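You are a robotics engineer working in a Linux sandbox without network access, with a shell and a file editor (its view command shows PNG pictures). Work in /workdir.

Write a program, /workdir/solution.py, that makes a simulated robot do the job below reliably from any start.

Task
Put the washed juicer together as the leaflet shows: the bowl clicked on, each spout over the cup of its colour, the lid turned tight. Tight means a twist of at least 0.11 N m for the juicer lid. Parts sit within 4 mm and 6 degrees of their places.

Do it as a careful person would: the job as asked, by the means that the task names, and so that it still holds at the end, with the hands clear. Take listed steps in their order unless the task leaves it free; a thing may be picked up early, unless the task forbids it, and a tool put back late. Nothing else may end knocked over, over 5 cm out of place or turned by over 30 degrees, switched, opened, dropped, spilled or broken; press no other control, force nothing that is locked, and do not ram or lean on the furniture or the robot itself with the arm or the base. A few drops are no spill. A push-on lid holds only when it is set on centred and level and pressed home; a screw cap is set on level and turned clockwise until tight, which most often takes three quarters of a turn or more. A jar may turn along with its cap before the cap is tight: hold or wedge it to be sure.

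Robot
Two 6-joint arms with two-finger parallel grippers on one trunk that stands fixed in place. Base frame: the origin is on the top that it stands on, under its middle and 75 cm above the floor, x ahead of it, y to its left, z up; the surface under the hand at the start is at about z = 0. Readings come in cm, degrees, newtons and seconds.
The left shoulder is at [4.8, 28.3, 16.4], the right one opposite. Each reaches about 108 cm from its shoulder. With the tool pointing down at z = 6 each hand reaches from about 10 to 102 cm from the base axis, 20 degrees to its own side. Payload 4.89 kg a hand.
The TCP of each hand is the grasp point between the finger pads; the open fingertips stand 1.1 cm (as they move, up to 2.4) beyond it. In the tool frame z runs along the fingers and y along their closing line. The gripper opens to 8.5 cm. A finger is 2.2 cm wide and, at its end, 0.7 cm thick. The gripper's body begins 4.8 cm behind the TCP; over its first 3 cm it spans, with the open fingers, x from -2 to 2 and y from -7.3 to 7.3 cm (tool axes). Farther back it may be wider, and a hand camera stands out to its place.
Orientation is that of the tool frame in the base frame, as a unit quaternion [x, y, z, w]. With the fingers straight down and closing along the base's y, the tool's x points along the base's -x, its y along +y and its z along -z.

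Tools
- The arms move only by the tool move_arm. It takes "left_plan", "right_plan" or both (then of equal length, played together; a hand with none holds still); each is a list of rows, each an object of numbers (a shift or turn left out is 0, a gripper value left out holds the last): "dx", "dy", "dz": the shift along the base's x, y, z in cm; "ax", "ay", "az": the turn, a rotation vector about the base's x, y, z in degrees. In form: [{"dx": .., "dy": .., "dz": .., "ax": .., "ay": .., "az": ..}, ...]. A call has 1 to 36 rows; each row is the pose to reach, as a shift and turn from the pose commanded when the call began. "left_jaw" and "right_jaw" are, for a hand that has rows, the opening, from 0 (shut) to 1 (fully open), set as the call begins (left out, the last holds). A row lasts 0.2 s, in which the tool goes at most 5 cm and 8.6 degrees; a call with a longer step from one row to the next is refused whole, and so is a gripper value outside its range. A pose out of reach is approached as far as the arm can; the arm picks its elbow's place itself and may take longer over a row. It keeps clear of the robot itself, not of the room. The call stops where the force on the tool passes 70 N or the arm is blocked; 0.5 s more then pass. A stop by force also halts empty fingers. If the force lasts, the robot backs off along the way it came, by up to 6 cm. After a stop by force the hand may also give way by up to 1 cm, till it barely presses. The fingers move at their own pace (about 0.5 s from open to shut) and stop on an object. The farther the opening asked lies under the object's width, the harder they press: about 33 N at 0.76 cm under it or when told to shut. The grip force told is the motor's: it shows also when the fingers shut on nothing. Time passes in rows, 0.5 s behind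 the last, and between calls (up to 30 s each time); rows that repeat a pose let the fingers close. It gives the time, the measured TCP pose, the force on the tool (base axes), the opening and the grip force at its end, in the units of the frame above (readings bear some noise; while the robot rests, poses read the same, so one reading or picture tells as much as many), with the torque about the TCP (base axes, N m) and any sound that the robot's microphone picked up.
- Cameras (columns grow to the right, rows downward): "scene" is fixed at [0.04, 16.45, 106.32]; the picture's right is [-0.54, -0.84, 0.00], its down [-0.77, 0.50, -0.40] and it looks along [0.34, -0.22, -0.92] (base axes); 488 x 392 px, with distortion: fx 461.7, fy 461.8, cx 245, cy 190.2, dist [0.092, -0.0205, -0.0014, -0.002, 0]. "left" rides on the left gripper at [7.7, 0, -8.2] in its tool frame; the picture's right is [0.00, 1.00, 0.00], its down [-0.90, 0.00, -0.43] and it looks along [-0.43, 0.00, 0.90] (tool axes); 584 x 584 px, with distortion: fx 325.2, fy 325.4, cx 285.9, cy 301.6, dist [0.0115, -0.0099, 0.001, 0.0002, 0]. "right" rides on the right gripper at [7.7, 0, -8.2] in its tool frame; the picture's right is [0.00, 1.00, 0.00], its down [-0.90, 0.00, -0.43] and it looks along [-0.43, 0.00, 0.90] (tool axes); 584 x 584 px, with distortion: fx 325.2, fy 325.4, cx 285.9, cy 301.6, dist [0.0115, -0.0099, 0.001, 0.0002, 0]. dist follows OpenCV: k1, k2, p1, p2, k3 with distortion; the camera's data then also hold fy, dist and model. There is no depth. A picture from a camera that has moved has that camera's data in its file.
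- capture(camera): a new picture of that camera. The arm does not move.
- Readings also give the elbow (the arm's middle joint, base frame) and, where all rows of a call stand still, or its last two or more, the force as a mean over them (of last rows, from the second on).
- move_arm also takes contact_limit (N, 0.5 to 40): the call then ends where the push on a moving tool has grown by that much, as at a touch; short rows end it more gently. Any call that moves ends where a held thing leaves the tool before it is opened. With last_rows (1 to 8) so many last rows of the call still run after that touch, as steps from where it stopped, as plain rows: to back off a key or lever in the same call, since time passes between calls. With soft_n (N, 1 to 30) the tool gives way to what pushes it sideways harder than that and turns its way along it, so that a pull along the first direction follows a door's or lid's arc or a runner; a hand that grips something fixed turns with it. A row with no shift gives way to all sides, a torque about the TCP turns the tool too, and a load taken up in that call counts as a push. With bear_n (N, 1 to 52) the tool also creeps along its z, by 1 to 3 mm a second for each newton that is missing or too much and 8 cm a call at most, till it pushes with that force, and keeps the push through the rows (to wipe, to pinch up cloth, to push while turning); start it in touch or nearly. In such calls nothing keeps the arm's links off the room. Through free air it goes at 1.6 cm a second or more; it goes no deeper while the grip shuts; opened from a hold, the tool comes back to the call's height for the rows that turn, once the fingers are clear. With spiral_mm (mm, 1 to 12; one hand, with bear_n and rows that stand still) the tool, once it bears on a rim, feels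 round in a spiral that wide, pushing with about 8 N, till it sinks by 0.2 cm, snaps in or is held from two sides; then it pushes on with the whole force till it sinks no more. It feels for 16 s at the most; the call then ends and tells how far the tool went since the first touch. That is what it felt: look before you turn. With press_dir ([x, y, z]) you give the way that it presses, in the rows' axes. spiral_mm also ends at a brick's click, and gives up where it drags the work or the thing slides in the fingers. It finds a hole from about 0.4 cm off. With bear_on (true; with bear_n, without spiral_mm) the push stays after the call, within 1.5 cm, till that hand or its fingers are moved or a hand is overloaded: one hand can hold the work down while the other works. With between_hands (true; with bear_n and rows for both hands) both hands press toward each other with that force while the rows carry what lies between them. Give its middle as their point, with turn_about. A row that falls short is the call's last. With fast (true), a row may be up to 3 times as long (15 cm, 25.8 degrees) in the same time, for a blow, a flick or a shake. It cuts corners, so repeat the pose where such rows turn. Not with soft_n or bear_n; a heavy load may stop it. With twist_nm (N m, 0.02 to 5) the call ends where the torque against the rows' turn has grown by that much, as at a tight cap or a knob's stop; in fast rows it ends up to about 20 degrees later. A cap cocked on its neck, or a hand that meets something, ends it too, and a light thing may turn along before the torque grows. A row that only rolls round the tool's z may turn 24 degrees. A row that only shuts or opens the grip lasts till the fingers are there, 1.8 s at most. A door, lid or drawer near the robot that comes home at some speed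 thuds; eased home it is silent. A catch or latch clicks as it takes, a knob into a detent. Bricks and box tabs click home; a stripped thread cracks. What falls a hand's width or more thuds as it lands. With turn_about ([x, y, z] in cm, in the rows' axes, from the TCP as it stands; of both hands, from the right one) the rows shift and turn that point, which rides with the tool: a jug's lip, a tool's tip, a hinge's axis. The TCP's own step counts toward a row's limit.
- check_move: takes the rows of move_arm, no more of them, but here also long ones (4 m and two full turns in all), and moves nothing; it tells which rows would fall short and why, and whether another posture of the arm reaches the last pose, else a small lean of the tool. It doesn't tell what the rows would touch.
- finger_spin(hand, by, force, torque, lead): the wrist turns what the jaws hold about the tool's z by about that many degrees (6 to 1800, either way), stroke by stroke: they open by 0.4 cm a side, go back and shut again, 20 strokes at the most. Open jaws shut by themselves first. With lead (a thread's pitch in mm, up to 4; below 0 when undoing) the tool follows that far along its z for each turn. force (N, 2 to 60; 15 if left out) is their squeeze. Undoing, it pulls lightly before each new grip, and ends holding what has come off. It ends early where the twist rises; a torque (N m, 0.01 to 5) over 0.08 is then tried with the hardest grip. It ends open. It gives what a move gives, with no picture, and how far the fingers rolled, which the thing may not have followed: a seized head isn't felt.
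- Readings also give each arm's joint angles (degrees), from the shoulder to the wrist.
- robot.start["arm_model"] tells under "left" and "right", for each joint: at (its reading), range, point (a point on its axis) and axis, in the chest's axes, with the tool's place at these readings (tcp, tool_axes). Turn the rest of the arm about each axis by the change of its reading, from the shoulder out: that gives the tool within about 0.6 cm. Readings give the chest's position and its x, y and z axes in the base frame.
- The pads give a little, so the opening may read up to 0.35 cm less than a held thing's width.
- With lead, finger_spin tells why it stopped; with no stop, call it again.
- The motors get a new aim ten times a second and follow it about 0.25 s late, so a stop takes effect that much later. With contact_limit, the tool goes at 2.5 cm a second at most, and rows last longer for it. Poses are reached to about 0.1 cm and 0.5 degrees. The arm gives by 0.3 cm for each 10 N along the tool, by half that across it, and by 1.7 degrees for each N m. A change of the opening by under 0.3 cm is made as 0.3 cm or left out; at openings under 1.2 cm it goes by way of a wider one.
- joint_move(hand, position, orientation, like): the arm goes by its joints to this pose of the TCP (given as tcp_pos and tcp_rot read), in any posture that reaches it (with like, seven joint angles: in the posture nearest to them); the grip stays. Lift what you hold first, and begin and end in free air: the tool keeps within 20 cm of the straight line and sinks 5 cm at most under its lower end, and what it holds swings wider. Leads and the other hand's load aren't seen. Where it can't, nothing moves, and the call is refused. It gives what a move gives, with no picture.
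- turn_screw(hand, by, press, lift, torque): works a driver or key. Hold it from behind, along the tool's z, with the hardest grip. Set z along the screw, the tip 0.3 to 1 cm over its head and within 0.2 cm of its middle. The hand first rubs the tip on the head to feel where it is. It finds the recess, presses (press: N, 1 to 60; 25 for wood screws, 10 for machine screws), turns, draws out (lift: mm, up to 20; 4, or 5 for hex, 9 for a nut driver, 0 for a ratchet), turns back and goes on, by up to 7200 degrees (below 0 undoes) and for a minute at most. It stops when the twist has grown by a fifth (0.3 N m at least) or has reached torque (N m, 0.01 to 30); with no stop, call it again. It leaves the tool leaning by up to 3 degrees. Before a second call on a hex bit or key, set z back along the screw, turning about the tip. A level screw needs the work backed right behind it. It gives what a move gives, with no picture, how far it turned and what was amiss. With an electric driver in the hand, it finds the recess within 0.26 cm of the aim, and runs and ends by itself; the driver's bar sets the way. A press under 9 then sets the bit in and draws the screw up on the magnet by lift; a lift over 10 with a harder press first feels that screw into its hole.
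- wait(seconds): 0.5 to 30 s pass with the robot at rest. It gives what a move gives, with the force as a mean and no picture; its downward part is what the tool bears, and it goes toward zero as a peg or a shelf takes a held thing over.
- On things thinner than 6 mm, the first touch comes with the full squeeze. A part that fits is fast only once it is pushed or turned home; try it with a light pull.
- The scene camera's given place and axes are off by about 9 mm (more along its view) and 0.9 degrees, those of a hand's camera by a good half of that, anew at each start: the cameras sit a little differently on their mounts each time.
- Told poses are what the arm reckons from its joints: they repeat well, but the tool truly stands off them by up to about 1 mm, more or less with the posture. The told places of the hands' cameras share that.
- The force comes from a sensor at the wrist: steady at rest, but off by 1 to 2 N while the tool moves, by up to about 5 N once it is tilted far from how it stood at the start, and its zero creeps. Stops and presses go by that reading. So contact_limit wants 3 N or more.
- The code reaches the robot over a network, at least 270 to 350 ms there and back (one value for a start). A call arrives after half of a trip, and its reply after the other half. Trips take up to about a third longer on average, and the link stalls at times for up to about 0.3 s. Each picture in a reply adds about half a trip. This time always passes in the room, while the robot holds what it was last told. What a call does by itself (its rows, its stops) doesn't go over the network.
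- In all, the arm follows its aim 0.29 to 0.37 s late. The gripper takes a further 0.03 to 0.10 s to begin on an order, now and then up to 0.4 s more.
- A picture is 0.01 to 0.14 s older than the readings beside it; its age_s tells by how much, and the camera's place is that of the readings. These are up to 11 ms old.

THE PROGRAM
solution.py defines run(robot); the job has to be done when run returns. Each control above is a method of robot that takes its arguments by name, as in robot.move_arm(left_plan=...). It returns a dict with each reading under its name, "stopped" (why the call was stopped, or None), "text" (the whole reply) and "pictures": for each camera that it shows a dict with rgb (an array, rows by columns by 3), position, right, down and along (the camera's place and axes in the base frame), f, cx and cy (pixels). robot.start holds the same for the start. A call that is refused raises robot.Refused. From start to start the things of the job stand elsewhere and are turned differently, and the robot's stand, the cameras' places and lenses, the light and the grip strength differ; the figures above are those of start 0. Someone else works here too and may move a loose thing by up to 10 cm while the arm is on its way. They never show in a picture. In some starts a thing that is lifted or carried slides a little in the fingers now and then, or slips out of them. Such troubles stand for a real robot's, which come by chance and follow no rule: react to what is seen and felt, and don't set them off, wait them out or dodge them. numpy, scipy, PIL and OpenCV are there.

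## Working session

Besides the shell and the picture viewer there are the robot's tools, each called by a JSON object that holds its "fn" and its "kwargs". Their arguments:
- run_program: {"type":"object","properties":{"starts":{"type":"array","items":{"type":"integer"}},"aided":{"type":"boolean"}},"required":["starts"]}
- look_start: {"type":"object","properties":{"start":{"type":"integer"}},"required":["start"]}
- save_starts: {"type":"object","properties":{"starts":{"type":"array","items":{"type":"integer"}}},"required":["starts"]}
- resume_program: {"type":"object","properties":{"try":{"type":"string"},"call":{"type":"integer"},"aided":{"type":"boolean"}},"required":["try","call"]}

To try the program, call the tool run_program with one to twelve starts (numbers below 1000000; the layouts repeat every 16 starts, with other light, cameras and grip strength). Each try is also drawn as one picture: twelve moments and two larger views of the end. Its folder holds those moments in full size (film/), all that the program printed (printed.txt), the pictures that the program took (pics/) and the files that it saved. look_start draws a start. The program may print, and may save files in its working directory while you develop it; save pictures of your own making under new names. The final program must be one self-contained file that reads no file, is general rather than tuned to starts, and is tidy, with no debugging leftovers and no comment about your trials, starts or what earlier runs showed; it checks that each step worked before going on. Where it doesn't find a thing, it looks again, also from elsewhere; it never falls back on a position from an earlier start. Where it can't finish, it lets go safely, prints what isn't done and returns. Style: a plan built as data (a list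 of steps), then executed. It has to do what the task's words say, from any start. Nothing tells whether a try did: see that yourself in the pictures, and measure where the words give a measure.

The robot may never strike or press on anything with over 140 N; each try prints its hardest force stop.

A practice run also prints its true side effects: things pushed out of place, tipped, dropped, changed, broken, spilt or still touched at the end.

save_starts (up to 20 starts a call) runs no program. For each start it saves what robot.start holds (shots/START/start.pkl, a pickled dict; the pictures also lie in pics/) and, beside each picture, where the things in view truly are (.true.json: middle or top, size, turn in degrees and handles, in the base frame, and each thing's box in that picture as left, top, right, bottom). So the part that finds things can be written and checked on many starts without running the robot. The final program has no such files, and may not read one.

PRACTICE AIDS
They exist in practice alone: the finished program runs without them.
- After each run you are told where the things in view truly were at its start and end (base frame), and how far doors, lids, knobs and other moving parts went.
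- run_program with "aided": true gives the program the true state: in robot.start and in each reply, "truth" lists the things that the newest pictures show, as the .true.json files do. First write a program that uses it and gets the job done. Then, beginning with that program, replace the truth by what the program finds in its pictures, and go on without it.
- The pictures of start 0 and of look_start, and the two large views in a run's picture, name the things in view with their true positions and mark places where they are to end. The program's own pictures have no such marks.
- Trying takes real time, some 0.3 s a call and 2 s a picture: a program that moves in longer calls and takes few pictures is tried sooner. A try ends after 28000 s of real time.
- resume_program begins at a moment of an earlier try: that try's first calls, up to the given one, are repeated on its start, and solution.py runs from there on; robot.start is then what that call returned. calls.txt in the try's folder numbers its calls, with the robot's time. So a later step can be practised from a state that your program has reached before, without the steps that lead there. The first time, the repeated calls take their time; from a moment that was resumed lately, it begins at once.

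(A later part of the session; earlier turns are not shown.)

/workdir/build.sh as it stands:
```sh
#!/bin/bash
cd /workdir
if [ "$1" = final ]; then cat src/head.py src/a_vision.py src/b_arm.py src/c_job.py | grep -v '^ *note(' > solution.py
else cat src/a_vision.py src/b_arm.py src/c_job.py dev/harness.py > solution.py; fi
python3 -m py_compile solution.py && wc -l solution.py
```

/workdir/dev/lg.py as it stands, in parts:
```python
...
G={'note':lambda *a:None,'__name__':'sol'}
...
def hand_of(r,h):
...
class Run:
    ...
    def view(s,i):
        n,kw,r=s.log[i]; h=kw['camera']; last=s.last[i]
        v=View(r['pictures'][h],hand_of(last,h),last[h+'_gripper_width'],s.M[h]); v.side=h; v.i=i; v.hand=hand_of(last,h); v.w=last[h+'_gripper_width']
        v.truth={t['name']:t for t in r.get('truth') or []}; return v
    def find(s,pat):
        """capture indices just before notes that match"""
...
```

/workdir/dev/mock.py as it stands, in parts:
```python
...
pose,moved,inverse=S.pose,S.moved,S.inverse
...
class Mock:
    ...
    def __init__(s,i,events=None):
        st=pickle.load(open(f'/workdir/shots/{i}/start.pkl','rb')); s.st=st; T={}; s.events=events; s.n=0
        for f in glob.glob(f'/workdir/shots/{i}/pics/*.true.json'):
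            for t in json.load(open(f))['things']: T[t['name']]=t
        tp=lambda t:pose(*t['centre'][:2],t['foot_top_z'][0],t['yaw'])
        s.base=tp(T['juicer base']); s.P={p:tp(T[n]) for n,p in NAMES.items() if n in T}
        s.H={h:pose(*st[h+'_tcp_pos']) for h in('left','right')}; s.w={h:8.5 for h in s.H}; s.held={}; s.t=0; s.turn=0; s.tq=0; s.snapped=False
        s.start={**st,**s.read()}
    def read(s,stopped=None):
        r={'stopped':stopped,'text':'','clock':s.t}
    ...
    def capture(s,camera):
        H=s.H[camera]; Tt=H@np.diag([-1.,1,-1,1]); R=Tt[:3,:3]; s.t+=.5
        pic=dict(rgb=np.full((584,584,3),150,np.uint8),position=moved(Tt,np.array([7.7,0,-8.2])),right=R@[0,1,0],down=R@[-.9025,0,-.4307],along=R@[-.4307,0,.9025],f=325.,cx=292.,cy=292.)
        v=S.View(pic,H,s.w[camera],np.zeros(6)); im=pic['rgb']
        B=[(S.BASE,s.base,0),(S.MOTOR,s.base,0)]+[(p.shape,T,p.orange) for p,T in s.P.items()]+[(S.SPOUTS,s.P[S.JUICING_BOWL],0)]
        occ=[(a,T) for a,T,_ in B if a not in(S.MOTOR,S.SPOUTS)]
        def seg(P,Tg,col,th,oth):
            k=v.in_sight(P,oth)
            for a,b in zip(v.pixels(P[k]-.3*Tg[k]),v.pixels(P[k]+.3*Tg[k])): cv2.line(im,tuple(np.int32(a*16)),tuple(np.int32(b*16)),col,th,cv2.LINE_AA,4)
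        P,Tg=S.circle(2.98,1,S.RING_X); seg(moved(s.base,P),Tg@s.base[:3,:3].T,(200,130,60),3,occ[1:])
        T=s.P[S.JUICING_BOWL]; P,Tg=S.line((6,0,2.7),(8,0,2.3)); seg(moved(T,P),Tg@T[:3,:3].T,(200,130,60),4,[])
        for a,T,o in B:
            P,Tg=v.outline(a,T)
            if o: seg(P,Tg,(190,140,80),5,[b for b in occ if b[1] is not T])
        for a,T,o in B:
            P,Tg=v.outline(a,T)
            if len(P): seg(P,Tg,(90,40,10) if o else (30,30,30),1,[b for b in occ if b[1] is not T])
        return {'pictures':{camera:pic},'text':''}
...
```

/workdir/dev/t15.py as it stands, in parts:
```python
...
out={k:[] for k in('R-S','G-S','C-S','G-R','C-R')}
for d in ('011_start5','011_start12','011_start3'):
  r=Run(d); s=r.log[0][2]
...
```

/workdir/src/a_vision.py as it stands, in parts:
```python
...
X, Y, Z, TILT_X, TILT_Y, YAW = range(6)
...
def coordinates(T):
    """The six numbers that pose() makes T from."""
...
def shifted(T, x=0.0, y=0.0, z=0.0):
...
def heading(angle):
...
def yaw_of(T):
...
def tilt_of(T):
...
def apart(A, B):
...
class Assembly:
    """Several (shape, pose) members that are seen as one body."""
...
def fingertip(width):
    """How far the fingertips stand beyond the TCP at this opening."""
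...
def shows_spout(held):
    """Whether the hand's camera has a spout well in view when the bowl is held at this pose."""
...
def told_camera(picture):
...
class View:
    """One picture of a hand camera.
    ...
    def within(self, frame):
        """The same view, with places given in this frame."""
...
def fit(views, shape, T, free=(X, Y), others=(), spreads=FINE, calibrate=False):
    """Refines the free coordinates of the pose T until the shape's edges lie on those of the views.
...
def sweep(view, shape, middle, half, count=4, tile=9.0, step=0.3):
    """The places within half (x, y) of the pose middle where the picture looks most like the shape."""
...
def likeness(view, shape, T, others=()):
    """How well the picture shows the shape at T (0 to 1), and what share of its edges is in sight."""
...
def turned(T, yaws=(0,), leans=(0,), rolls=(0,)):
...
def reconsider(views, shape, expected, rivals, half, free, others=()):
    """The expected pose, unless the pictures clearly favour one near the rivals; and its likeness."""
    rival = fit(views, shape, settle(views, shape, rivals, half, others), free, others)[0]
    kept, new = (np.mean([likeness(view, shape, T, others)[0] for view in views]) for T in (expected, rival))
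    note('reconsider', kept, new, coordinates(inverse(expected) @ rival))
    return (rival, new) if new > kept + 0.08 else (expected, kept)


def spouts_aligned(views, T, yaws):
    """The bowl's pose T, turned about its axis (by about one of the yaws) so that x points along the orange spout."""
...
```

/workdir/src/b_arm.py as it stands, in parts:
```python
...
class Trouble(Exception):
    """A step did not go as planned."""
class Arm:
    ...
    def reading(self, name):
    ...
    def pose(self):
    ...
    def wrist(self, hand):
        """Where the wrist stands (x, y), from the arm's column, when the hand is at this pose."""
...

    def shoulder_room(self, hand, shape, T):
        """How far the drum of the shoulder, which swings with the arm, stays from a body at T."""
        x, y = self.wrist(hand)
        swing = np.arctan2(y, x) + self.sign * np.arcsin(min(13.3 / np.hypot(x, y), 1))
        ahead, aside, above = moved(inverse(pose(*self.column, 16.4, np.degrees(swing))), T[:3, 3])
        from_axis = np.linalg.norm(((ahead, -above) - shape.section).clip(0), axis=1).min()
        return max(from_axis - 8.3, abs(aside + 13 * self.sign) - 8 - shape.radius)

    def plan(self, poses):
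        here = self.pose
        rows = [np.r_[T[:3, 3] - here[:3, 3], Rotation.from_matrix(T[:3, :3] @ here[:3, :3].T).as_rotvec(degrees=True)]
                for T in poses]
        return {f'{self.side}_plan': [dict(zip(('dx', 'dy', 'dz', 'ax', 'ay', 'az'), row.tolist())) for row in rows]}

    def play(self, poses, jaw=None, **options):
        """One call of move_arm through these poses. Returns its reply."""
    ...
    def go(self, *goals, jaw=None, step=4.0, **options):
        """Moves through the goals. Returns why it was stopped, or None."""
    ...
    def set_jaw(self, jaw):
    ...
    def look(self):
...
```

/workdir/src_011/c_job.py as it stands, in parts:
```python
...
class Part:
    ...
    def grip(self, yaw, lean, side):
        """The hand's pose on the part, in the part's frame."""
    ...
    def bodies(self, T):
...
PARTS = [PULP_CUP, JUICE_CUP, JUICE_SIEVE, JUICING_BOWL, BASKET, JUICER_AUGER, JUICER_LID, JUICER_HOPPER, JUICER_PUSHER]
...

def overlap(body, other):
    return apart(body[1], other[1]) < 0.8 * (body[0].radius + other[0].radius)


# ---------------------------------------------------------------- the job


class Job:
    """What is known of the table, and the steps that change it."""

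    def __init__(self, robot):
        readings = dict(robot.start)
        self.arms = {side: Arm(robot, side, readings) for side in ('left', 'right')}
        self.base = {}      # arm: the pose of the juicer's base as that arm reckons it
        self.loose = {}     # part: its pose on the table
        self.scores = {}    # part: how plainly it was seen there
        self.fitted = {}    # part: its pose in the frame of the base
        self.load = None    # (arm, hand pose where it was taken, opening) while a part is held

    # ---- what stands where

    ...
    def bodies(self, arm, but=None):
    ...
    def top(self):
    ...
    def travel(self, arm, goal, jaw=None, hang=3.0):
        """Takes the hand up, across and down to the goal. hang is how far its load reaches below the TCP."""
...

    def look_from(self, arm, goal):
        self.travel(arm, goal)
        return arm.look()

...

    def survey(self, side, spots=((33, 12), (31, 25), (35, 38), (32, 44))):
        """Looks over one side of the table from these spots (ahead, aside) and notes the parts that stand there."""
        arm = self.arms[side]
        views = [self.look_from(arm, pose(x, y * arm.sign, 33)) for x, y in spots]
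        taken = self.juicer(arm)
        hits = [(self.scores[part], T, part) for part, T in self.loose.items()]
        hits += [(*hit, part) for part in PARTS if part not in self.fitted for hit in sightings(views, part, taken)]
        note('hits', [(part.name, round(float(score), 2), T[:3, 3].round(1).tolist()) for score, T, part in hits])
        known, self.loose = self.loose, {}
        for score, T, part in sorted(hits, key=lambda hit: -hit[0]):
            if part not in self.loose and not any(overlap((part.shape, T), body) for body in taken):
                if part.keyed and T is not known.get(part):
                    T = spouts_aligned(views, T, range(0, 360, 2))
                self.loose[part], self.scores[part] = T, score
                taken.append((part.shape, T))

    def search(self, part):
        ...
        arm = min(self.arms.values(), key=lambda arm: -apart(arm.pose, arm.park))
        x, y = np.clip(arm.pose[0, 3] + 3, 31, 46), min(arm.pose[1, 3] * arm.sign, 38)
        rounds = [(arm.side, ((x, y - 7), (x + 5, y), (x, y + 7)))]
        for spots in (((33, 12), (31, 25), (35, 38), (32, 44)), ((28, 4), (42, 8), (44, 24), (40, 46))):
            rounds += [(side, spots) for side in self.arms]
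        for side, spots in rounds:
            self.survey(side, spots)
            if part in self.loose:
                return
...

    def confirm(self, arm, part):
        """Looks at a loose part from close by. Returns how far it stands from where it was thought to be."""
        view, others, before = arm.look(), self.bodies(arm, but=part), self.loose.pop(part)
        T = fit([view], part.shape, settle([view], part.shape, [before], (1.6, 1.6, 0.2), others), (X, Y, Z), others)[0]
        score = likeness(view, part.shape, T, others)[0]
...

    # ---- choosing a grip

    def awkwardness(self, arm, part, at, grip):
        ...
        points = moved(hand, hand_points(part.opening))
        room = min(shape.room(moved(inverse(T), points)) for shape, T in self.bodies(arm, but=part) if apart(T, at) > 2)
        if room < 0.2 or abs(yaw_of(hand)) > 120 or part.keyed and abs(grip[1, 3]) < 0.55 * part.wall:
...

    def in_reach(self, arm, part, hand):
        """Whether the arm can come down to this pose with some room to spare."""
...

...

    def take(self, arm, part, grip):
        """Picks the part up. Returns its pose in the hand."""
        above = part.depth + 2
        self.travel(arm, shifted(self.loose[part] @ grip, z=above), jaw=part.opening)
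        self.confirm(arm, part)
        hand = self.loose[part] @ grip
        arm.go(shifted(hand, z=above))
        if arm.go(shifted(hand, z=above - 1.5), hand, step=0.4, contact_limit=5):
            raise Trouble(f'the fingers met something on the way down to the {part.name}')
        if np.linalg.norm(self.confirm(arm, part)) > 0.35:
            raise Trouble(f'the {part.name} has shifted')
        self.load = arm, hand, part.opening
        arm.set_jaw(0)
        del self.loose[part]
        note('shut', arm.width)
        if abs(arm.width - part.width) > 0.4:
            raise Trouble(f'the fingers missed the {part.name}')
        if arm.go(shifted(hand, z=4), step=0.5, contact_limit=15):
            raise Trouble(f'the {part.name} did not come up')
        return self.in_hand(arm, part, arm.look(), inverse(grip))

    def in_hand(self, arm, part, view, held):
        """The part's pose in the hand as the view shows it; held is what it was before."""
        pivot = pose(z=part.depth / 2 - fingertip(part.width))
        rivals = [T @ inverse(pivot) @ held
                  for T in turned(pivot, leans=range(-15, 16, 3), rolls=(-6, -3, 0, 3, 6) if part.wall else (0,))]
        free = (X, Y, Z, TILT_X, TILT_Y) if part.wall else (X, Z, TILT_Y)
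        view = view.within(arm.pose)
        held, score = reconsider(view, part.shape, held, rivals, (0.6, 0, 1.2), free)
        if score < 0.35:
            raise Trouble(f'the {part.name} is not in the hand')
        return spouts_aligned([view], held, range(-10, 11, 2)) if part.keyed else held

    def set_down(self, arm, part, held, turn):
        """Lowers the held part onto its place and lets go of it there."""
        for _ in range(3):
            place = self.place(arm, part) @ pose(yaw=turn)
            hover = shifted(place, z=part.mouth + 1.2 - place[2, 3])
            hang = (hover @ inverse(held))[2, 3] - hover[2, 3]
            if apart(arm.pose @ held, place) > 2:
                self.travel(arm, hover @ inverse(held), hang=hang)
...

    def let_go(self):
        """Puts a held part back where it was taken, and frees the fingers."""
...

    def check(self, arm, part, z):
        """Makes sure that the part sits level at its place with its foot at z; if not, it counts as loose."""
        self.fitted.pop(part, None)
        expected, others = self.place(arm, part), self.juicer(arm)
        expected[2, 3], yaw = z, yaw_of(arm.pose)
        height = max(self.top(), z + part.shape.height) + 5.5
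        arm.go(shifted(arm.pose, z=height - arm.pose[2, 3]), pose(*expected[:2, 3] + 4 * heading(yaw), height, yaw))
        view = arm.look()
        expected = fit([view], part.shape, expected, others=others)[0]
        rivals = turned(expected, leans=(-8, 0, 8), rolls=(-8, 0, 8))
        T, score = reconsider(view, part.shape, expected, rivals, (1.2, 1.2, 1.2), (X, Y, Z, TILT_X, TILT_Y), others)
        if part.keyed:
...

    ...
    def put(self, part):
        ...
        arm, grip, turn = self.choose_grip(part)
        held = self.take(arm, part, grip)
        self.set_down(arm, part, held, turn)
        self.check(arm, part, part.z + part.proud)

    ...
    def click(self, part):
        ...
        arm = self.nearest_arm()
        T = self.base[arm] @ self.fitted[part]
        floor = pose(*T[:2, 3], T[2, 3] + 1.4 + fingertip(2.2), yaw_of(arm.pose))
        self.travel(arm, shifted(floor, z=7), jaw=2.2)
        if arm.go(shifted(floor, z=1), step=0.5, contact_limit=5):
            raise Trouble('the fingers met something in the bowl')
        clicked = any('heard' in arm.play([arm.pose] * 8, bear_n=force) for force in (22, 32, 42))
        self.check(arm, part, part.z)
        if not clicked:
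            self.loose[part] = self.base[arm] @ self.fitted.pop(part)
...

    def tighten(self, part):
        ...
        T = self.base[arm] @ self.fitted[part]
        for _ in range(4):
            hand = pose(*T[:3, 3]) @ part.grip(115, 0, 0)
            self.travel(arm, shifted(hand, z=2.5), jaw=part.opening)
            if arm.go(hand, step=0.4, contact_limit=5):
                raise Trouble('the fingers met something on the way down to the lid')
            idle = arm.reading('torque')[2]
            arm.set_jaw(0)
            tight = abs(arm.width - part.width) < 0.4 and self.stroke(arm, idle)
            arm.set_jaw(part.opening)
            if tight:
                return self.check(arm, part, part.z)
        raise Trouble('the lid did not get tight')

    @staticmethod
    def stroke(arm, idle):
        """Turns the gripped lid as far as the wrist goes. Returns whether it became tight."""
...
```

```bash
cd /workdir && python3 - <<'E'
import re
def sub(path, pairs):
    s=open(path).read()
    for a,b in pairs:
        assert s.count(a)==1,(path,a,s.count(a))
        s=s.replace(a,b)
    open(path,'w').write(s)
def between(path,a,b,new):
    s=open(path).read(); i=s.index(a); j=s.index(b,i); open(path,'w').write(s[:i]+new+s[j:])

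between('src/b_arm.py','    def shoulder_room','    def plan','''    def shoulder_room(self, hand, bodies):
        """How far the drum of the shoulder, which swings with the arm, stays from these (shape, pose) bodies."""
        x, y = self.wrist(hand)
        swing = np.arctan2(y, x) + self.sign * np.arcsin(min(13.3 / np.hypot(x, y), 1))
        back = inverse(pose(*self.column, 16.4, np.degrees(swing)))
        rooms = []
        for shape, T in bodies:
            ahead, aside, above = moved(back, T[:3, 3])
            from_axis = np.linalg.norm(((ahead, -above) - shape.section).clip(0), axis=1).min()
            rooms.append(max(from_axis - 8.3, abs(aside + 13 * self.sign) - 8 - shape.radius))
        return min(rooms)

''')
J='src/c_job.py'
sub(J,[
('''        self.load = None    # (arm, hand pose where it was taken, opening) while a part is held
''','''        self.load = None    # (arm, hand pose where it was taken, opening) while a part is held
        self.snags = []     # hand poses that the arm was kept from reaching
'''),
('''    def look_from(self, arm, goal):
        self.travel(arm, goal)
''','''    def look_from(self, arm, goal, hang=3.0):
        self.travel(arm, goal, hang=hang)
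'''),
('def survey(self, side, spots=((33, 12), (31, 25), (35, 38), (32, 44))):','def survey(self, side, spots=NEAR_SPOTS):'),
('min(arm.pose[1, 3] * arm.sign, 38)','min(arm.pose[1, 3] * arm.sign, 33)'),
('''        for spots in (((33, 12), (31, 25), (35, 38), (32, 44)), ((28, 4), (42, 8), (44, 24), (40, 46))):
            rounds += [(side, spots) for side in self.arms]
''','''        rounds += [(side, spots) for spots in (NEAR_SPOTS, FAR_SPOTS) for side in self.arms]
'''),
('''# ---------------------------------------------------------------- the job

''','''# ---------------------------------------------------------------- the job

NEAR_SPOTS = (33, 12), (31, 25), (37, 34), (32, 41)
FAR_SPOTS = (28, 4), (42, 8), (44, 24), (40, 45)

'''),
('[before], (1.6, 1.6, 0.2), others)','[before], (3, 3, 0.2), others)'),
('''    # ---- choosing a grip
''','''    def follow_juicer(self, arm, view, others=()):
        """Notes the juicer's new place if the view shows that it has been moved."""
        base = self.base[arm]
        juicer = Assembly([(shape, inverse(base) @ T) for shape, T in self.juicer(arm)])
        note('juicer', np.array(likeness(view, juicer, base, others)))
        if likeness(view, juicer, base, others)[0] < 0.35:
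            rivals = [T for guess in sweep(view, juicer, base, (9, 9), 3) for T in turned(guess, range(-24, 25, 4))]
            T, score = reconsider([view], juicer, base, rivals, (0.4, 0.4, 0), (X, Y, YAW), others)
            if score > 0.5:
                self.base = {each: T @ inverse(base) @ old for each, old in self.base.items()}

    # ---- choosing a grip
'''),
])
between(J,'        room = min(shape.room','    def in_reach','''        around = [(shape, T) for shape, T in self.bodies(arm, but=part) if apart(T, at) > 2]
        room = min(shape.room(moved(inverse(T), points)) for shape, T in around)
        over_spout = part.keyed and abs(grip[1, 3]) < 0.55 * part.wall
        if min(room, arm.shoulder_room(hand, around + part.bodies(at))) < 0.2 or abs(yaw_of(hand)) > 120 or over_spout:
            return np.inf
        return (3 * max(1.5 - room, 0)
                + 4 * max(1 - arm.shoulder_room(hand, part.bodies(shifted(at, z=16))), 0)
                + 0.4 * max(25 - np.linalg.norm(arm.wrist(hand)), 0)
                + 2 * (part.keyed and not shows_spout(inverse(grip)))
                + 5 * sum(apart(hand, snag) < 3 and np.trace(hand[:3, :3].T @ snag[:3, :3]) > 2.7 for snag in self.snags)
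                + 0.15 * apart(hand, self.base[arm]) + abs(yaw_of(hand)) / 60 + tilt_of(grip) / 10)

''')
between(J,'    def take(','    def let_go','''    def take(self, arm, part, grip):
        """Picks the part up."""
        above = part.depth + 2
        self.travel(arm, shifted(self.loose[part] @ grip, z=above), jaw=part.opening)
        self.confirm(arm, part)
        hand = self.loose[part] @ grip
        arm.go(shifted(hand, z=above))
        if arm.go(shifted(hand, z=above - 1.5), hand, step=0.4, contact_limit=5):
            self.snags.append(hand)
            raise Trouble(f'the fingers met something on the way down to the {part.name}')
        if np.linalg.norm(self.confirm(arm, part)) > 0.35:
            raise Trouble(f'the {part.name} has shifted')
        self.load = arm, hand, part.opening
        arm.set_jaw(0)
        del self.loose[part]
        note('shut', arm.width)
        if abs(arm.width - part.width) > 0.4:
            raise Trouble(f'the fingers missed the {part.name}')
        if arm.go(shifted(hand, z=3), step=0.5, contact_limit=15):
            raise Trouble(f'the {part.name} did not come up')

    def set_down(self, arm, part, held, turn):
        """Lowers the held part onto its place and lets go of it there."""
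        def hand(held, foot):
            place = self.place(arm, part)
            return pose(*place[:2, 3], foot, yaw_of(place) + turn) @ inverse(held)

        rest, hover, hang = part.z + part.proud, part.mouth + 1.2, hand(held, 0)[2, 3]
        for _ in range(3):
            # One look beside the juicer and one over it, so that only the part is the same in both.
            high = hand(held, self.top() + 2.5)
            beside = self.look_from(arm, shifted(high, *6 * heading(yaw_of(high))), hang)
            seen = in_hand([beside], part, held)
            self.follow_juicer(arm, beside, [(part.shape, beside.hand @ seen)])
            held = in_hand([beside, self.look_from(arm, hand(seen, hover), hang)], part, held)
            arm.go(hand(held, hover))
            stopped = (arm.go(hand(held, hover), hand(held, rest + 0.7), step=0.25, contact_limit=4)
                       or arm.go(hand(held, rest - 0.5), step=0.12, contact_limit=4))
            gap = (arm.pose @ held)[2, 3] - rest
            note('lowered', part.name, bool(stopped), gap, arm.pose[:2, 3] - hand(held, rest)[:2, 3], arm.width)
            if stopped and gap < 0.3:
                arm.set_jaw(part.opening)
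                self.load = None
                return
        raise Trouble(f'the {part.name} does not go onto its place')

''')
sub(J,[
('''def overlap(body, other):''','''def in_hand(views, part, held):
    """The part's pose in the hand as the views show it; held is what it was before."""
    views = [view.within(view.hand) for view in views]
    pivot = pose(z=part.depth / 2 - fingertip(part.width))
    rivals = [T @ inverse(pivot) @ held
              for T in turned(pivot, leans=range(-15, 16, 3), rolls=(-6, -3, 0, 3, 6) if part.wall else (0,))]
    free = (X, Y, Z, TILT_X, TILT_Y) if part.wall else (X, Z, TILT_Y)
    held, score = reconsider(views, part.shape, held, rivals, (0.6, 0, 1.2), free)
    if score < 0.35:
        raise Trouble(f'the {part.name} is not in the hand')
    return spouts_aligned(views, held, range(-10, 11, 2)) if part.keyed and shows_spout(held) else held


def overlap(body, other):'''),
('''        expected, others = self.place(arm, part), self.juicer(arm)
        expected[2, 3], yaw = z, yaw_of(arm.pose)
        height = max(self.top(), z + part.shape.height) + 5.5
        arm.go(shifted(arm.pose, z=height - arm.pose[2, 3]), pose(*expected[:2, 3] + 4 * heading(yaw), height, yaw))
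        view = arm.look()
        expected = fit([view], part.shape, expected, others=others)[0]
''','''        place, yaw = self.place(arm, part), yaw_of(arm.pose)
        height = max(self.top(), z + part.shape.height) + 5.5
        arm.go(shifted(arm.pose, z=height - arm.pose[2, 3]), pose(*place[:2, 3] + 4 * heading(yaw), height, yaw))
        view = arm.look()
        self.follow_juicer(arm, view, [(part.shape, place)])
        place, others = self.place(arm, part), self.juicer(arm)
        expected = fit([view], part.shape, shifted(place, z=z - place[2, 3]), others=others)[0]
'''),
('reconsider(view, part.shape, expected','reconsider([view], part.shape, expected'),
('''        held = self.take(arm, part, grip)
        self.set_down(arm, part, held, turn)
''','''        self.take(arm, part, grip)
        self.set_down(arm, part, inverse(grip), turn)
'''),
])
between(J,"        if arm.go(shifted(floor, z=1)","        self.check(arm, part, part.z)\n",'''        clicked = (not arm.go(shifted(floor, z=1), step=0.5, contact_limit=5)
                   and any('heard' in arm.play([arm.pose] * 8, bear_n=force) for force in (22, 32, 42)))
''')
between(J,"        T = self.base[arm] @ self.fitted[part]\n        for _ in range(4)","    @staticmethod",'''        for _ in range(4):
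            hand = pose(*(self.base[arm] @ self.fitted[part])[:3, 3]) @ part.grip(115, 0, 0)
            self.travel(arm, shifted(hand, z=2.5), jaw=part.opening)
            tight = False
            if not arm.go(hand, step=0.4, contact_limit=5):
                idle = arm.reading('torque')[2]
                arm.set_jaw(0)
                tight = abs(arm.width - part.width) < 0.4 and self.stroke(arm, idle)
                arm.set_jaw(part.opening)
            self.check(arm, part, part.z if tight else part.z + part.proud / 2)
            if tight:
                return
        raise Trouble('the lid did not get tight')

''')
sub('dev/lg.py',[("v=View(r['pictures'][h],hand_of(last,h),last[h+'_gripper_width'],s.M[h]); v.side=h; v.i=i; v.hand=hand_of(last,h);","st=s.log[0][2]; v=View(r['pictures'][h],last[h+'_gripper_width'],inverse(hand_of(st,h))@told_camera(st['pictures'][h]),s.M[h]); v.side=h; v.i=i;")])
sub('dev/mock.py',[("v=S.View(pic,H,s.w[camera],np.zeros(6))","v=S.View(pic,s.w[camera],inverse(H)@S.told_camera(pic),np.zeros(6))"),
("        s.start={**st,**s.read()}\n","        s.start={**st,**s.read(),'pictures':{h:s.capture(h)['pictures'][h] for h in s.H}}\n")])
E
./build.sh; cd dev; cat > t16.py <<'E'
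# in-hand refinement on logged pairs (look after the lift, look at the hover)
from lg import *
import sys
rows={}
for d in sys.argv[1:]:
  r=Run(d); cur=None
  for i in sorted(r.notes):
    for l in r.notes[i]:
      m=re.match(r'grip (.*) (left|right) \S+ (\d+) (-?\d) \[(\d+),',l)
      if m: cur=dict(p=[p for p in PARTS if p.name==m[1]][0],v=[]); cur['held']=inverse(cur['p'].grip(int(m[5]),int(m[3]),int(m[4])))
      if l.startswith('shut'): cur['on']=1
      if l.startswith('reconsider') and cur.get('on') and len(cur['v'])<2:
        cur['v'].append(r.view(max(c for c in r.caps if c<=i)))
        if len(cur['v'])==2:
          p=cur['p']; V=[v.within(v.hand) for v in cur['v']]; H=cur['held']; free=(X,Y,Z,TILT_X,TILT_Y) if p.wall else (X,Z,TILT_Y)
          def dv(T): return np.r_[T[:3,3]-H[:3,3],Rotation.from_matrix(T[:3,:3]@H[:3,:3].T).as_rotvec(degrees=True)[:2]]
          out=[]
          for vs in ([V[0]],[V[1]],V):
            T=fit(vs,p.shape,H,free)[0]; out.append(' '.join(f'{x:5.2f}' if k<3 else f'{x:4.1f}' for k,x in enumerate(dv(T)))+f' ({np.mean([likeness(v,p.shape,H)[0] for v in vs]):.2f}>{np.mean([likeness(v,p.shape,T)[0] for v in vs]):.2f})')
          rows.setdefault(p.name,[]).append(d[-7:]+' '+' | '.join(out))
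for k,v in rows.items(): print(k); print('\n'.join(v).replace(' 0.',' .').replace('-0.','-.'))
E
python3 t16.py 011_start{3,5,6,8,12,15}
```

```text
1062 solution.py
pulp cup
_start3 -.01  .00 -.13  .0  .2 (0.62>0.72) |  .01  .00 -.17  .0  .0 (0.75>0.81) | -.00  .00 -.15  .0  .1 (0.68>0.77)
_start5 -.09  .00 -.09  .0  .0 (0.51>0.71) | -.08  .00 -.11  .0  .1 (0.73>0.83) | -.08  .00 -.10  .0  .1 (0.62>0.77)
_start6 -.08  .00 -.08  .0  .6 (0.52>0.65) | -.08  .00 -.08  .0  .6 (0.69>0.77) | -.08  .00 -.08  .0  .6 (0.60>0.71)
_start8 -.06  .00 -.16  .0  .6 (0.49>0.68) | -.06  .00 -.21  .0  1.5 (0.53>0.73) | -.06  .00 -.18  .0  .8 (0.51>0.70)
start12 -.05  .00 -.11  .0  2.1 (0.61>0.60) | -.02  .00 -.10  .0  .3 (0.76>0.79) | -.03  .00 -.08  .0  .3 (0.69>0.73)
start15 -.03  .00 -.19  .0  2.6 (0.56>0.64) | -.05  .00  .12  .0  1.8 (0.54>0.78) | -.07  .00  .11  .0  1.9 (0.55>0.61)
juice cup
_start3 -.01  .00 -.09  .0  .3 (0.80>0.83) |  .00  .00 -.11  .0  .2 (0.77>0.82) | -.00  .00 -.10  .0  .2 (0.79>0.82)
_start5 -.13  .00  .04  .0  .2 (0.85>0.85) | -.11  .00  .03  .0  .2 (0.86>0.86) | -.12  .00  .03  .0  .2 (0.85>0.85)
_start6 -.07  .00 -.04  .0  .5 (0.79>0.82) | -.10  .00 -.02  .0  .6 (0.79>0.81) | -.09  .00 -.03  .0  .5 (0.79>0.81)
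_start8  .01  .00  .01  .0  .2 (0.82>0.85) | -.02  .00  .02  .0  .2 (0.81>0.83) | -.00  .00  .01  .0  .1 (0.82>0.84)
start12  .01  .00 -.18 -.0  .4 (0.76>0.85) | -.02  .00 -.20  .0  .7 (0.74>0.82) | -.00  .00 -.19 -.0  .5 (0.75>0.83)
start15 -.07  .00 -.15  .0  .7 (0.70>0.83) | -.13  .00 -.11  .0  1.2 (0.68>0.83) | -.09  .00 -.13  .0  .9 (0.69>0.82)
sieve
_start3  .01  .00 -.07  .0 -.4 (0.90>0.91) | -.02  .00 -.04  .0  .1 (0.80>0.82) | -.00  .00 -.06  .0 -.2 (0.85>0.87)
_start5  .02  .00 -.08  .0 -.6 (0.91>0.93) |  .00  .00 -.07  .0 -.4 (0.87>0.89) |  .01  .00 -.08  .0 -.5 (0.89>0.91)
_start6 -.03  .00 -.03  .0  .1 (0.89>0.90) | -.05  .00 -.01  .0  .4 (0.82>0.83) | -.04  .00 -.02  .0  .3 (0.85>0.86)
_start8 -.14  .00 -.02 -.0  .3 (0.62>0.87) | -.20  .00  .03  .0  .8 (0.59>0.83) | -.16  .00 -.00 -.0  .5 (0.60>0.86)
start12  .09  .00  .04 -.0 -.2 (0.67>0.82) |  .08  .00  .05  .0  .1 (0.72>0.82) |  .09  .00  .04  .0 -.0 (0.70>0.82)
start15  .11  .00 -.12  .0 -.8 (0.88>0.88) |  .03  .00 -.05  .0  .0 (0.83>0.84) |  .07  .00 -.08  .0 -.4 (0.86>0.86)
bowl
_start3 -.13 -.16 -.04 -.1 -.0 (0.42>0.62) | -.15 -.18 -.02 -.4  .2 (0.44>0.62) | -.14 -.17 -.03 -.2  .1 (0.43>0.62)
_start5  .09 -.09  .07 -.1  .3 (0.54>0.65) |  .15 -.09 -.11 -.1 -.1 (0.54>0.68) |  .08 -.12  .05 -.1  .3 (0.54>0.63)
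_start5  .10 -.10  .07 -.1  .2 (0.52>0.66) |  .14 -.08  .02 -.3 -.0 (0.57>0.72) |  .12 -.09  .05 -.2  .1 (0.55>0.69)
_start6 -.04 -.02 -.03 -.1  .2 (0.71>0.73) | -.03 -.02 -.06 -.2  .1 (0.56>0.59) | -.03 -.02 -.05 -.2  .1 (0.64>0.66)
_start8 -.01 -.13 -.01 -.1 -.1 (0.68>0.75) | -.01 -.13 -.03 -.3 -.2 (0.61>0.64) | -.01 -.13 -.03 -.2 -.2 (0.64>0.70)
start12  .15 -.04  .01 -.5 -.8 (0.55>0.65) |  .16 -.02 -.02 -.2 -.1 (0.51>0.63) |  .15 -.03 -.00 -.2 -.1 (0.53>0.66)
start12 -.02 -.05  .10 -.4  .5 (0.64>0.66) | -.01 -.05  .09 -.3  .4 (0.63>0.66) | -.01 -.05  .09 -.3  .5 (0.64>0.66)
start15  .05  .15 -.02  .4 -.3 (0.45>0.56) |  .01  .22  .04  .5 -.1 (0.48>0.64) |  .02  .21  .05  .4 -.1 (0.47>0.60)
strainer basket
_start3 -.13  .05 -.04  .2  .1 (0.68>0.81) | -.15  .07 -.02  .3  .1 (0.56>0.79) | -.13  .06 -.03  .3  .1 (0.62>0.80)
_start5  .10  .04  .03 -.4  .2 (0.66>0.82) |  .07  .10  .03  .1  .4 (0.63>0.81) |  .09  .07  .03 -.1  .3 (0.65>0.81)
_start6  .10  .09 -.03 -.2 -.4 (0.73>0.84) |  .07  .12 -.02  .0 -.3 (0.57>0.77) |  .08  .11 -.02 -.1 -.4 (0.65>0.81)
_start8 -.11 -.07  .02 -.5  .0 (0.69>0.80) | -.12 -.05  .01 -.2  .0 (0.60>0.72) | -.11 -.06  .01 -.4  .0 (0.65>0.76)
start12  .02  .09 -.03 -.1 -.0 (0.73>0.79) |  .02  .09 -.04 -.0  .1 (0.64>0.75) |  .02  .09 -.04 -.0  .0 (0.69>0.77)
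start15  .10  .06 -.10  .1 -.6 (0.65>0.72) |  .37  .11  .06  1.3 -2.7 (0.32>0.39) |  .07  .08 -.07  .2 -.4 (0.48>0.52)
auger
_start3  .04  .00 -.10  .0 -.4 (0.68>0.70) | -.04  .00 -.09  .0  .2 (0.65>0.67) | -.00  .00 -.10  .0  .0 (0.67>0.68)
_start5  .01  .00  .07  .0 -.5 (0.77>0.78) | -.06  .00  .04  .0  .3 (0.77>0.78) | -.03  .00  .05  .0 -.1 (0.77>0.77)
_start6  .21  .00 -.14  .0 -.7 (0.70>0.70) |  .10  .00 -.13  .0  .1 (0.68>0.70) |  .12  .00 -.16  .0  .1 (0.69>0.71)
_start8  .14  .00  .02  .0 -.9 (0.76>0.76) |  .05  .00  .05  .0 -.4 (0.74>0.75) |  .10  .00  .03  .0 -.7 (0.75>0.76)
start12  .13  .00 -.12  .0 -.6 (0.72>0.75) |  .03  .00 -.15  .0  .3 (0.72>0.73) |  .07  .00 -.14  .0  .0 (0.72>0.74)
start15  .17  .00 -.24  .0 -.1 (0.67>0.67) |  .09  .00 -.37  .0  1.0 (0.65>0.66) |  .13  .00 -.28  .0  .3 (0.66>0.69)
lid
_start3 -.11  .00 -.06  .0  .2 (0.69>0.85) | -.10  .00 -.06  .0  .1 (0.71>0.81) | -.11  .00 -.06  .0  .2 (0.70>0.83)
_start5 -.13  .00 -.05  .0  .4 (0.72>0.85) | -.13  .00 -.06  .0  .5 (0.78>0.84) | -.13  .00 -.06  .0  .5 (0.75>0.84)
_start6 -.09  .00 -.08  .0 -.0 (0.63>0.77) | -.07  .00 -.06  .0 -.2 (0.62>0.71) | -.08  .00 -.07  .0 -.1 (0.62>0.74)
_start8 -.07  .00  .01  .0  .0 (0.77>0.82) | -.07  .00 -.00  .0  .1 (0.77>0.79) | -.07  .00 -.00  .0  .1 (0.77>0.80)
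start12  .00  .00 -.07  .0  .0 (0.79>0.81) |  .02  .00 -.08  .0 -.0 (0.76>0.77) |  .01  .00 -.07  .0 -.0 (0.78>0.79)
start15 -.05  .00 -.05  .0  .2 (0.76>0.78) | -.04  .00 -.04  .0  .1 (0.76>0.78) | -.05  .00 -.05  .0  .1 (0.76>0.78)
hopper
_start3  .08 -.14  .05  .7 -.1 (0.44>0.66) |  .11 -.08 -.01  1.2 -.4 (0.46>0.69) |  .09 -.12  .03  .8 -.2 (0.45>0.67)
_start5  .30 -.18 -.16 -1.8 -.0 (0.47>0.79) |  .03 -.27  .19 -1.9  2.3 (0.41>0.56) |  .31 -.21 -.18 -2.3 -.1 (0.44>0.75)
_start6  .13 -.07 -.07 -.6  .6 (0.48>0.68) |  .15 -.08 -.10 -1.0  .3 (0.52>0.78) |  .14 -.07 -.09 -.8  .4 (0.50>0.73)
_start8  .05 -.27 -.21 -2.6  .0 (0.40>0.73) |  .05 -.28 -.21 -2.6 -.0 (0.48>0.78) |  .05 -.27 -.21 -2.6 -.0 (0.44>0.76)
start12  .25 -.19 -.19 -2.5  .3 (0.34>0.79) |  .07 -.24  .05 -1.9  1.5 (0.28>0.64) |  .25 -.20 -.21 -2.7  .3 (0.31>0.79)
start15  .09 -.05 -.10 -1.5  .3 (0.59>0.76) |  .10 -.07 -.13 -2.0  .1 (0.47>0.69) |  .10 -.06 -.12 -1.8  .2 (0.53>0.72)
pusher
_start3 -.05  .00  .23  .0 -.5 (0.68>0.69) | -.13  .00  .27  .0  .4 (0.60>0.61) | -.07  .00  .21  .0 -.0 (0.64>0.65)
_start5  .04  .00  .10  .0 -1.3 (0.87>0.89) |  .04  .00  .13 -.0 -1.5 (0.90>0.90) |  .04  .00  .12 -.0 -1.4 (0.89>0.89)
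_start6  .20  .00 -.21 -.0 -.5 (0.85>0.86) |  .11  .00 -.09 -.0 -.4 (0.86>0.89) |  .15  .00 -.12  .0 -.6 (0.85>0.88)
_start8 -.02  .00  .29  .0 -.5 (0.77>0.79) | -.12  .00  .28  .0  .6 (0.65>0.66) | -.07  .00  .33  .0 -.1 (0.71>0.73)
start12  .11  .00  .03 -.0 -.5 (0.77>0.81) |  .07  .00  .01 -.0  .0 (0.67>0.74) |  .09  .00  .03  .0 -.3 (0.72>0.77)
start12  .06  .00  .06 -.0 -.2 (0.76>0.81) |  .05  .00  .05 -.0 -.0 (0.69>0.76) |  .06  .00  .04 -.0 -.1 (0.73>0.79)
start15  .16  .00 -.12  .0 -.1 (0.66>0.71) |  .14  .00 -.16 -.0  .4 (0.53>0.67) |  .15  .00 -.14  .0  .2 (0.60>0.69)
start15  .10  .00 -.16 -.0  .4 (0.68>0.72) |  .08  .00 -.18 -.0  .7 (0.66>0.66) |  .09  .00 -.17  .0  .5 (0.67>0.71)
```

```bash
cd /workdir && python3 - <<'E'
def sub(path, pairs):
    s=open(path).read()
    for a,b in pairs:
        assert s.count(a)==1,(path,a,s.count(a))
        s=s.replace(a,b)
    open(path,'w').write(s)
sub('src/c_job.py',[("held, score = reconsider(views, part.shape, held, rivals, (0.6, 0, 1.2), free)","held, score = reconsider(views, part.shape, fit(views, part.shape, held, free)[0], rivals, (0.6, 0, 1.2), free)")])
sub('src/a_vision.py',[("kept + 0.08","kept + 0.05")])
E
./build.sh; cd dev; cat > t17.py <<'E'
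from lg import *
import sys,lg
N=[]
lg.G['note']=lambda *a:N.append(a)
for d in sys.argv[1:]:
  r=Run(d); cur=None
  for i in sorted(r.notes):
    for l in r.notes[i]:
      m=re.match(r'grip (.*) (left|right) \S+ (\d+) (-?\d) \[(\d+),',l)
      if m: cur=dict(p=[p for p in PARTS if p.name==m[1]][0],v=[]); cur['held']=inverse(cur['p'].grip(int(m[5]),int(m[3]),int(m[4])))
      if l.startswith('shut'): cur['on']=1
      if l.startswith('reconsider') and cur.get('on') and len(cur['v'])<2:
        cur['v'].append(r.view(max(c for c in r.caps if c<=i)))
        if len(cur['v'])==2:
          p=cur['p']; H=cur['held']; out=[]
          for vs in (cur['v'][:1],cur['v'][1:],cur['v']):
            t=time.time(); T=in_hand(vs,p,H); a=N[-1]
            if a[2]>a[1]+.02 and (abs(a[3][3:]).max()>1.5): out.append(f'{len(vs)}{"FH"[vs[0] is cur["v"][1]]} {a[1]:.2f}>{a[2]:.2f} {a[3].round(1)}')
          if out: print(d,p.name,out,round(time.time()-t,1))
E
python3 t17.py 011_start{3,5,6,8,12,15} | sed 's/  */ /g' &
cat > t18.py <<'E'
from lg import *
import lg
rng=np.random.default_rng(0)
r=Run('011_start12')
job=Job.__new__(Job); job.fitted={}; job.loose={}
for i in r.find('^check'):
    l=[l for j in range(i,i+2) for l in r.notes.get(j,[]) if l.startswith('check')][0]
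    p=[p for p in PARTS if l.startswith('check '+p.name)][0]; v=r.view(i); job.fitted.pop(p,None)
    true=r.base[v.side]; res=[]
    for k in range(2):
        d=rng.uniform(-7,7,2); job.base={'a':shifted(true,*d)@pose(yaw=rng.uniform(-15,15))}
        t=time.time(); job.follow_juicer('a',v,[(p.shape,job.place('a',p))])
        res.append((d.round(0),coordinates(inverse(true)@job.base['a'])[[0,1,3]].round(2)))
    print(p.name,res,round(time.time()-t,1))
    job.fitted[p]=pose(p.x,0,p.z)
E
python3 t18.py | sed 's/array//g; s/  */ /g'; wait
```

```text
1062 solution.py
011_start5 hopper ['1H 0.56>0.73 [ 0.2 0.1 -0.4 0.1 -2.5 -0.8]'] 0.1
011_start8 pusher ['1H 0.66>0.73 [ 1.4 0. 0.9 0. -18.3 0. ]'] 0.0
011_start12 pulp cup ['1F 0.60>0.67 [ 0. 0. 0.1 0. -1.9 0. ]'] 0.0
011_start12 hopper ['1H 0.64>0.81 [ 0.1 0.2 -0.3 -0. -1.6 0.6]'] 0.1
011_start12 pusher ['1H 0.74>0.81 [ 1.1 -0.6 1.3 1.2 -15. -8.9]'] 0.0
011_start12 pusher ['1H 0.76>0.79 [ 0.8 -0.5 0.7 0.5 -9.9 -5.8]'] 0.0
011_start15 strainer basket ['1H 0.39>0.75 [ 0.6 -0.8 -0.3 0.3 -3.9 -7.4]'] 0.1
011_start15 pusher ['1H 0.67>0.73 [ 0.4 -0.4 0.6 0.3 -5.9 -5.9]'] 0.0
pulp cup [(([ 2., -3.]), ([ 0.19, -2.6 , -14.63])), (([-7., 4.]), ([ 0.02, -0.01, -0.03]))] 0.1
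juice cup [(([1., 3.]), ([ 0.03, -0.01, 0.17])), (([6., 4.]), ([ 19.33, -2.49, -14.59]))] 0.1
sieve [(([ 5., -7.]), ([ 0.41, -0.42, 3.11])), (([-5., 5.]), ([ 0.03, -0.02, 0.15]))] 0.1
bowl [(([-3., -1.]), ([ -2.69, -1.34, -14.15])), (([-5., 2.]), ([-5.46, 1.88, 4.42]))] 0.3
bowl [(([ 2., -2.]), ([-9.51, -0.25, 12.67])), (([7., 3.]), ([0.08, 0.76, 3.86]))] 0.3
bowl [(([ 3., -2.]), ([-0. , -1.3 , -8.09])), (([3., 0.]), ([-0.09, -0.96, -5.5 ]))] 0.3
strainer basket [(([-0., 5.]), ([-0.71, 5.41, 13.02])), (([-2., 1.]), ([ 0.01, -0.02, -0.43]))] 0.5
auger [(([ 1., -2.]), ([-0.02, 0.04, 0.06])), (([ 5., -4.]), ([-0.02, 0.04, 0.08]))] 0.6
lid [(([-6., 5.]), ([-18.67, -0.1 , 0.5 ])), (([-4., 5.]), ([ -4.13, 4.91, -13.24]))] 0.8
lid [(([-2., -5.]), ([-1.83, -5.09, -1.49])), (([ 4., -4.]), ([ 4.48, -3.37, -13.44]))] 0.8
hopper [(([-1., -4.]), ([ 0.09, -0.04, -0.45])), (([ 1., -3.]), ([ 0.09, -0.02, -0.3 ]))] 1.0
pusher [(([-4., 6.]), ([ 0.03, 0.04, -0.13])), (([-6., 2.]), ([-19.26, -2.46, 16.12]))] 1.3
```

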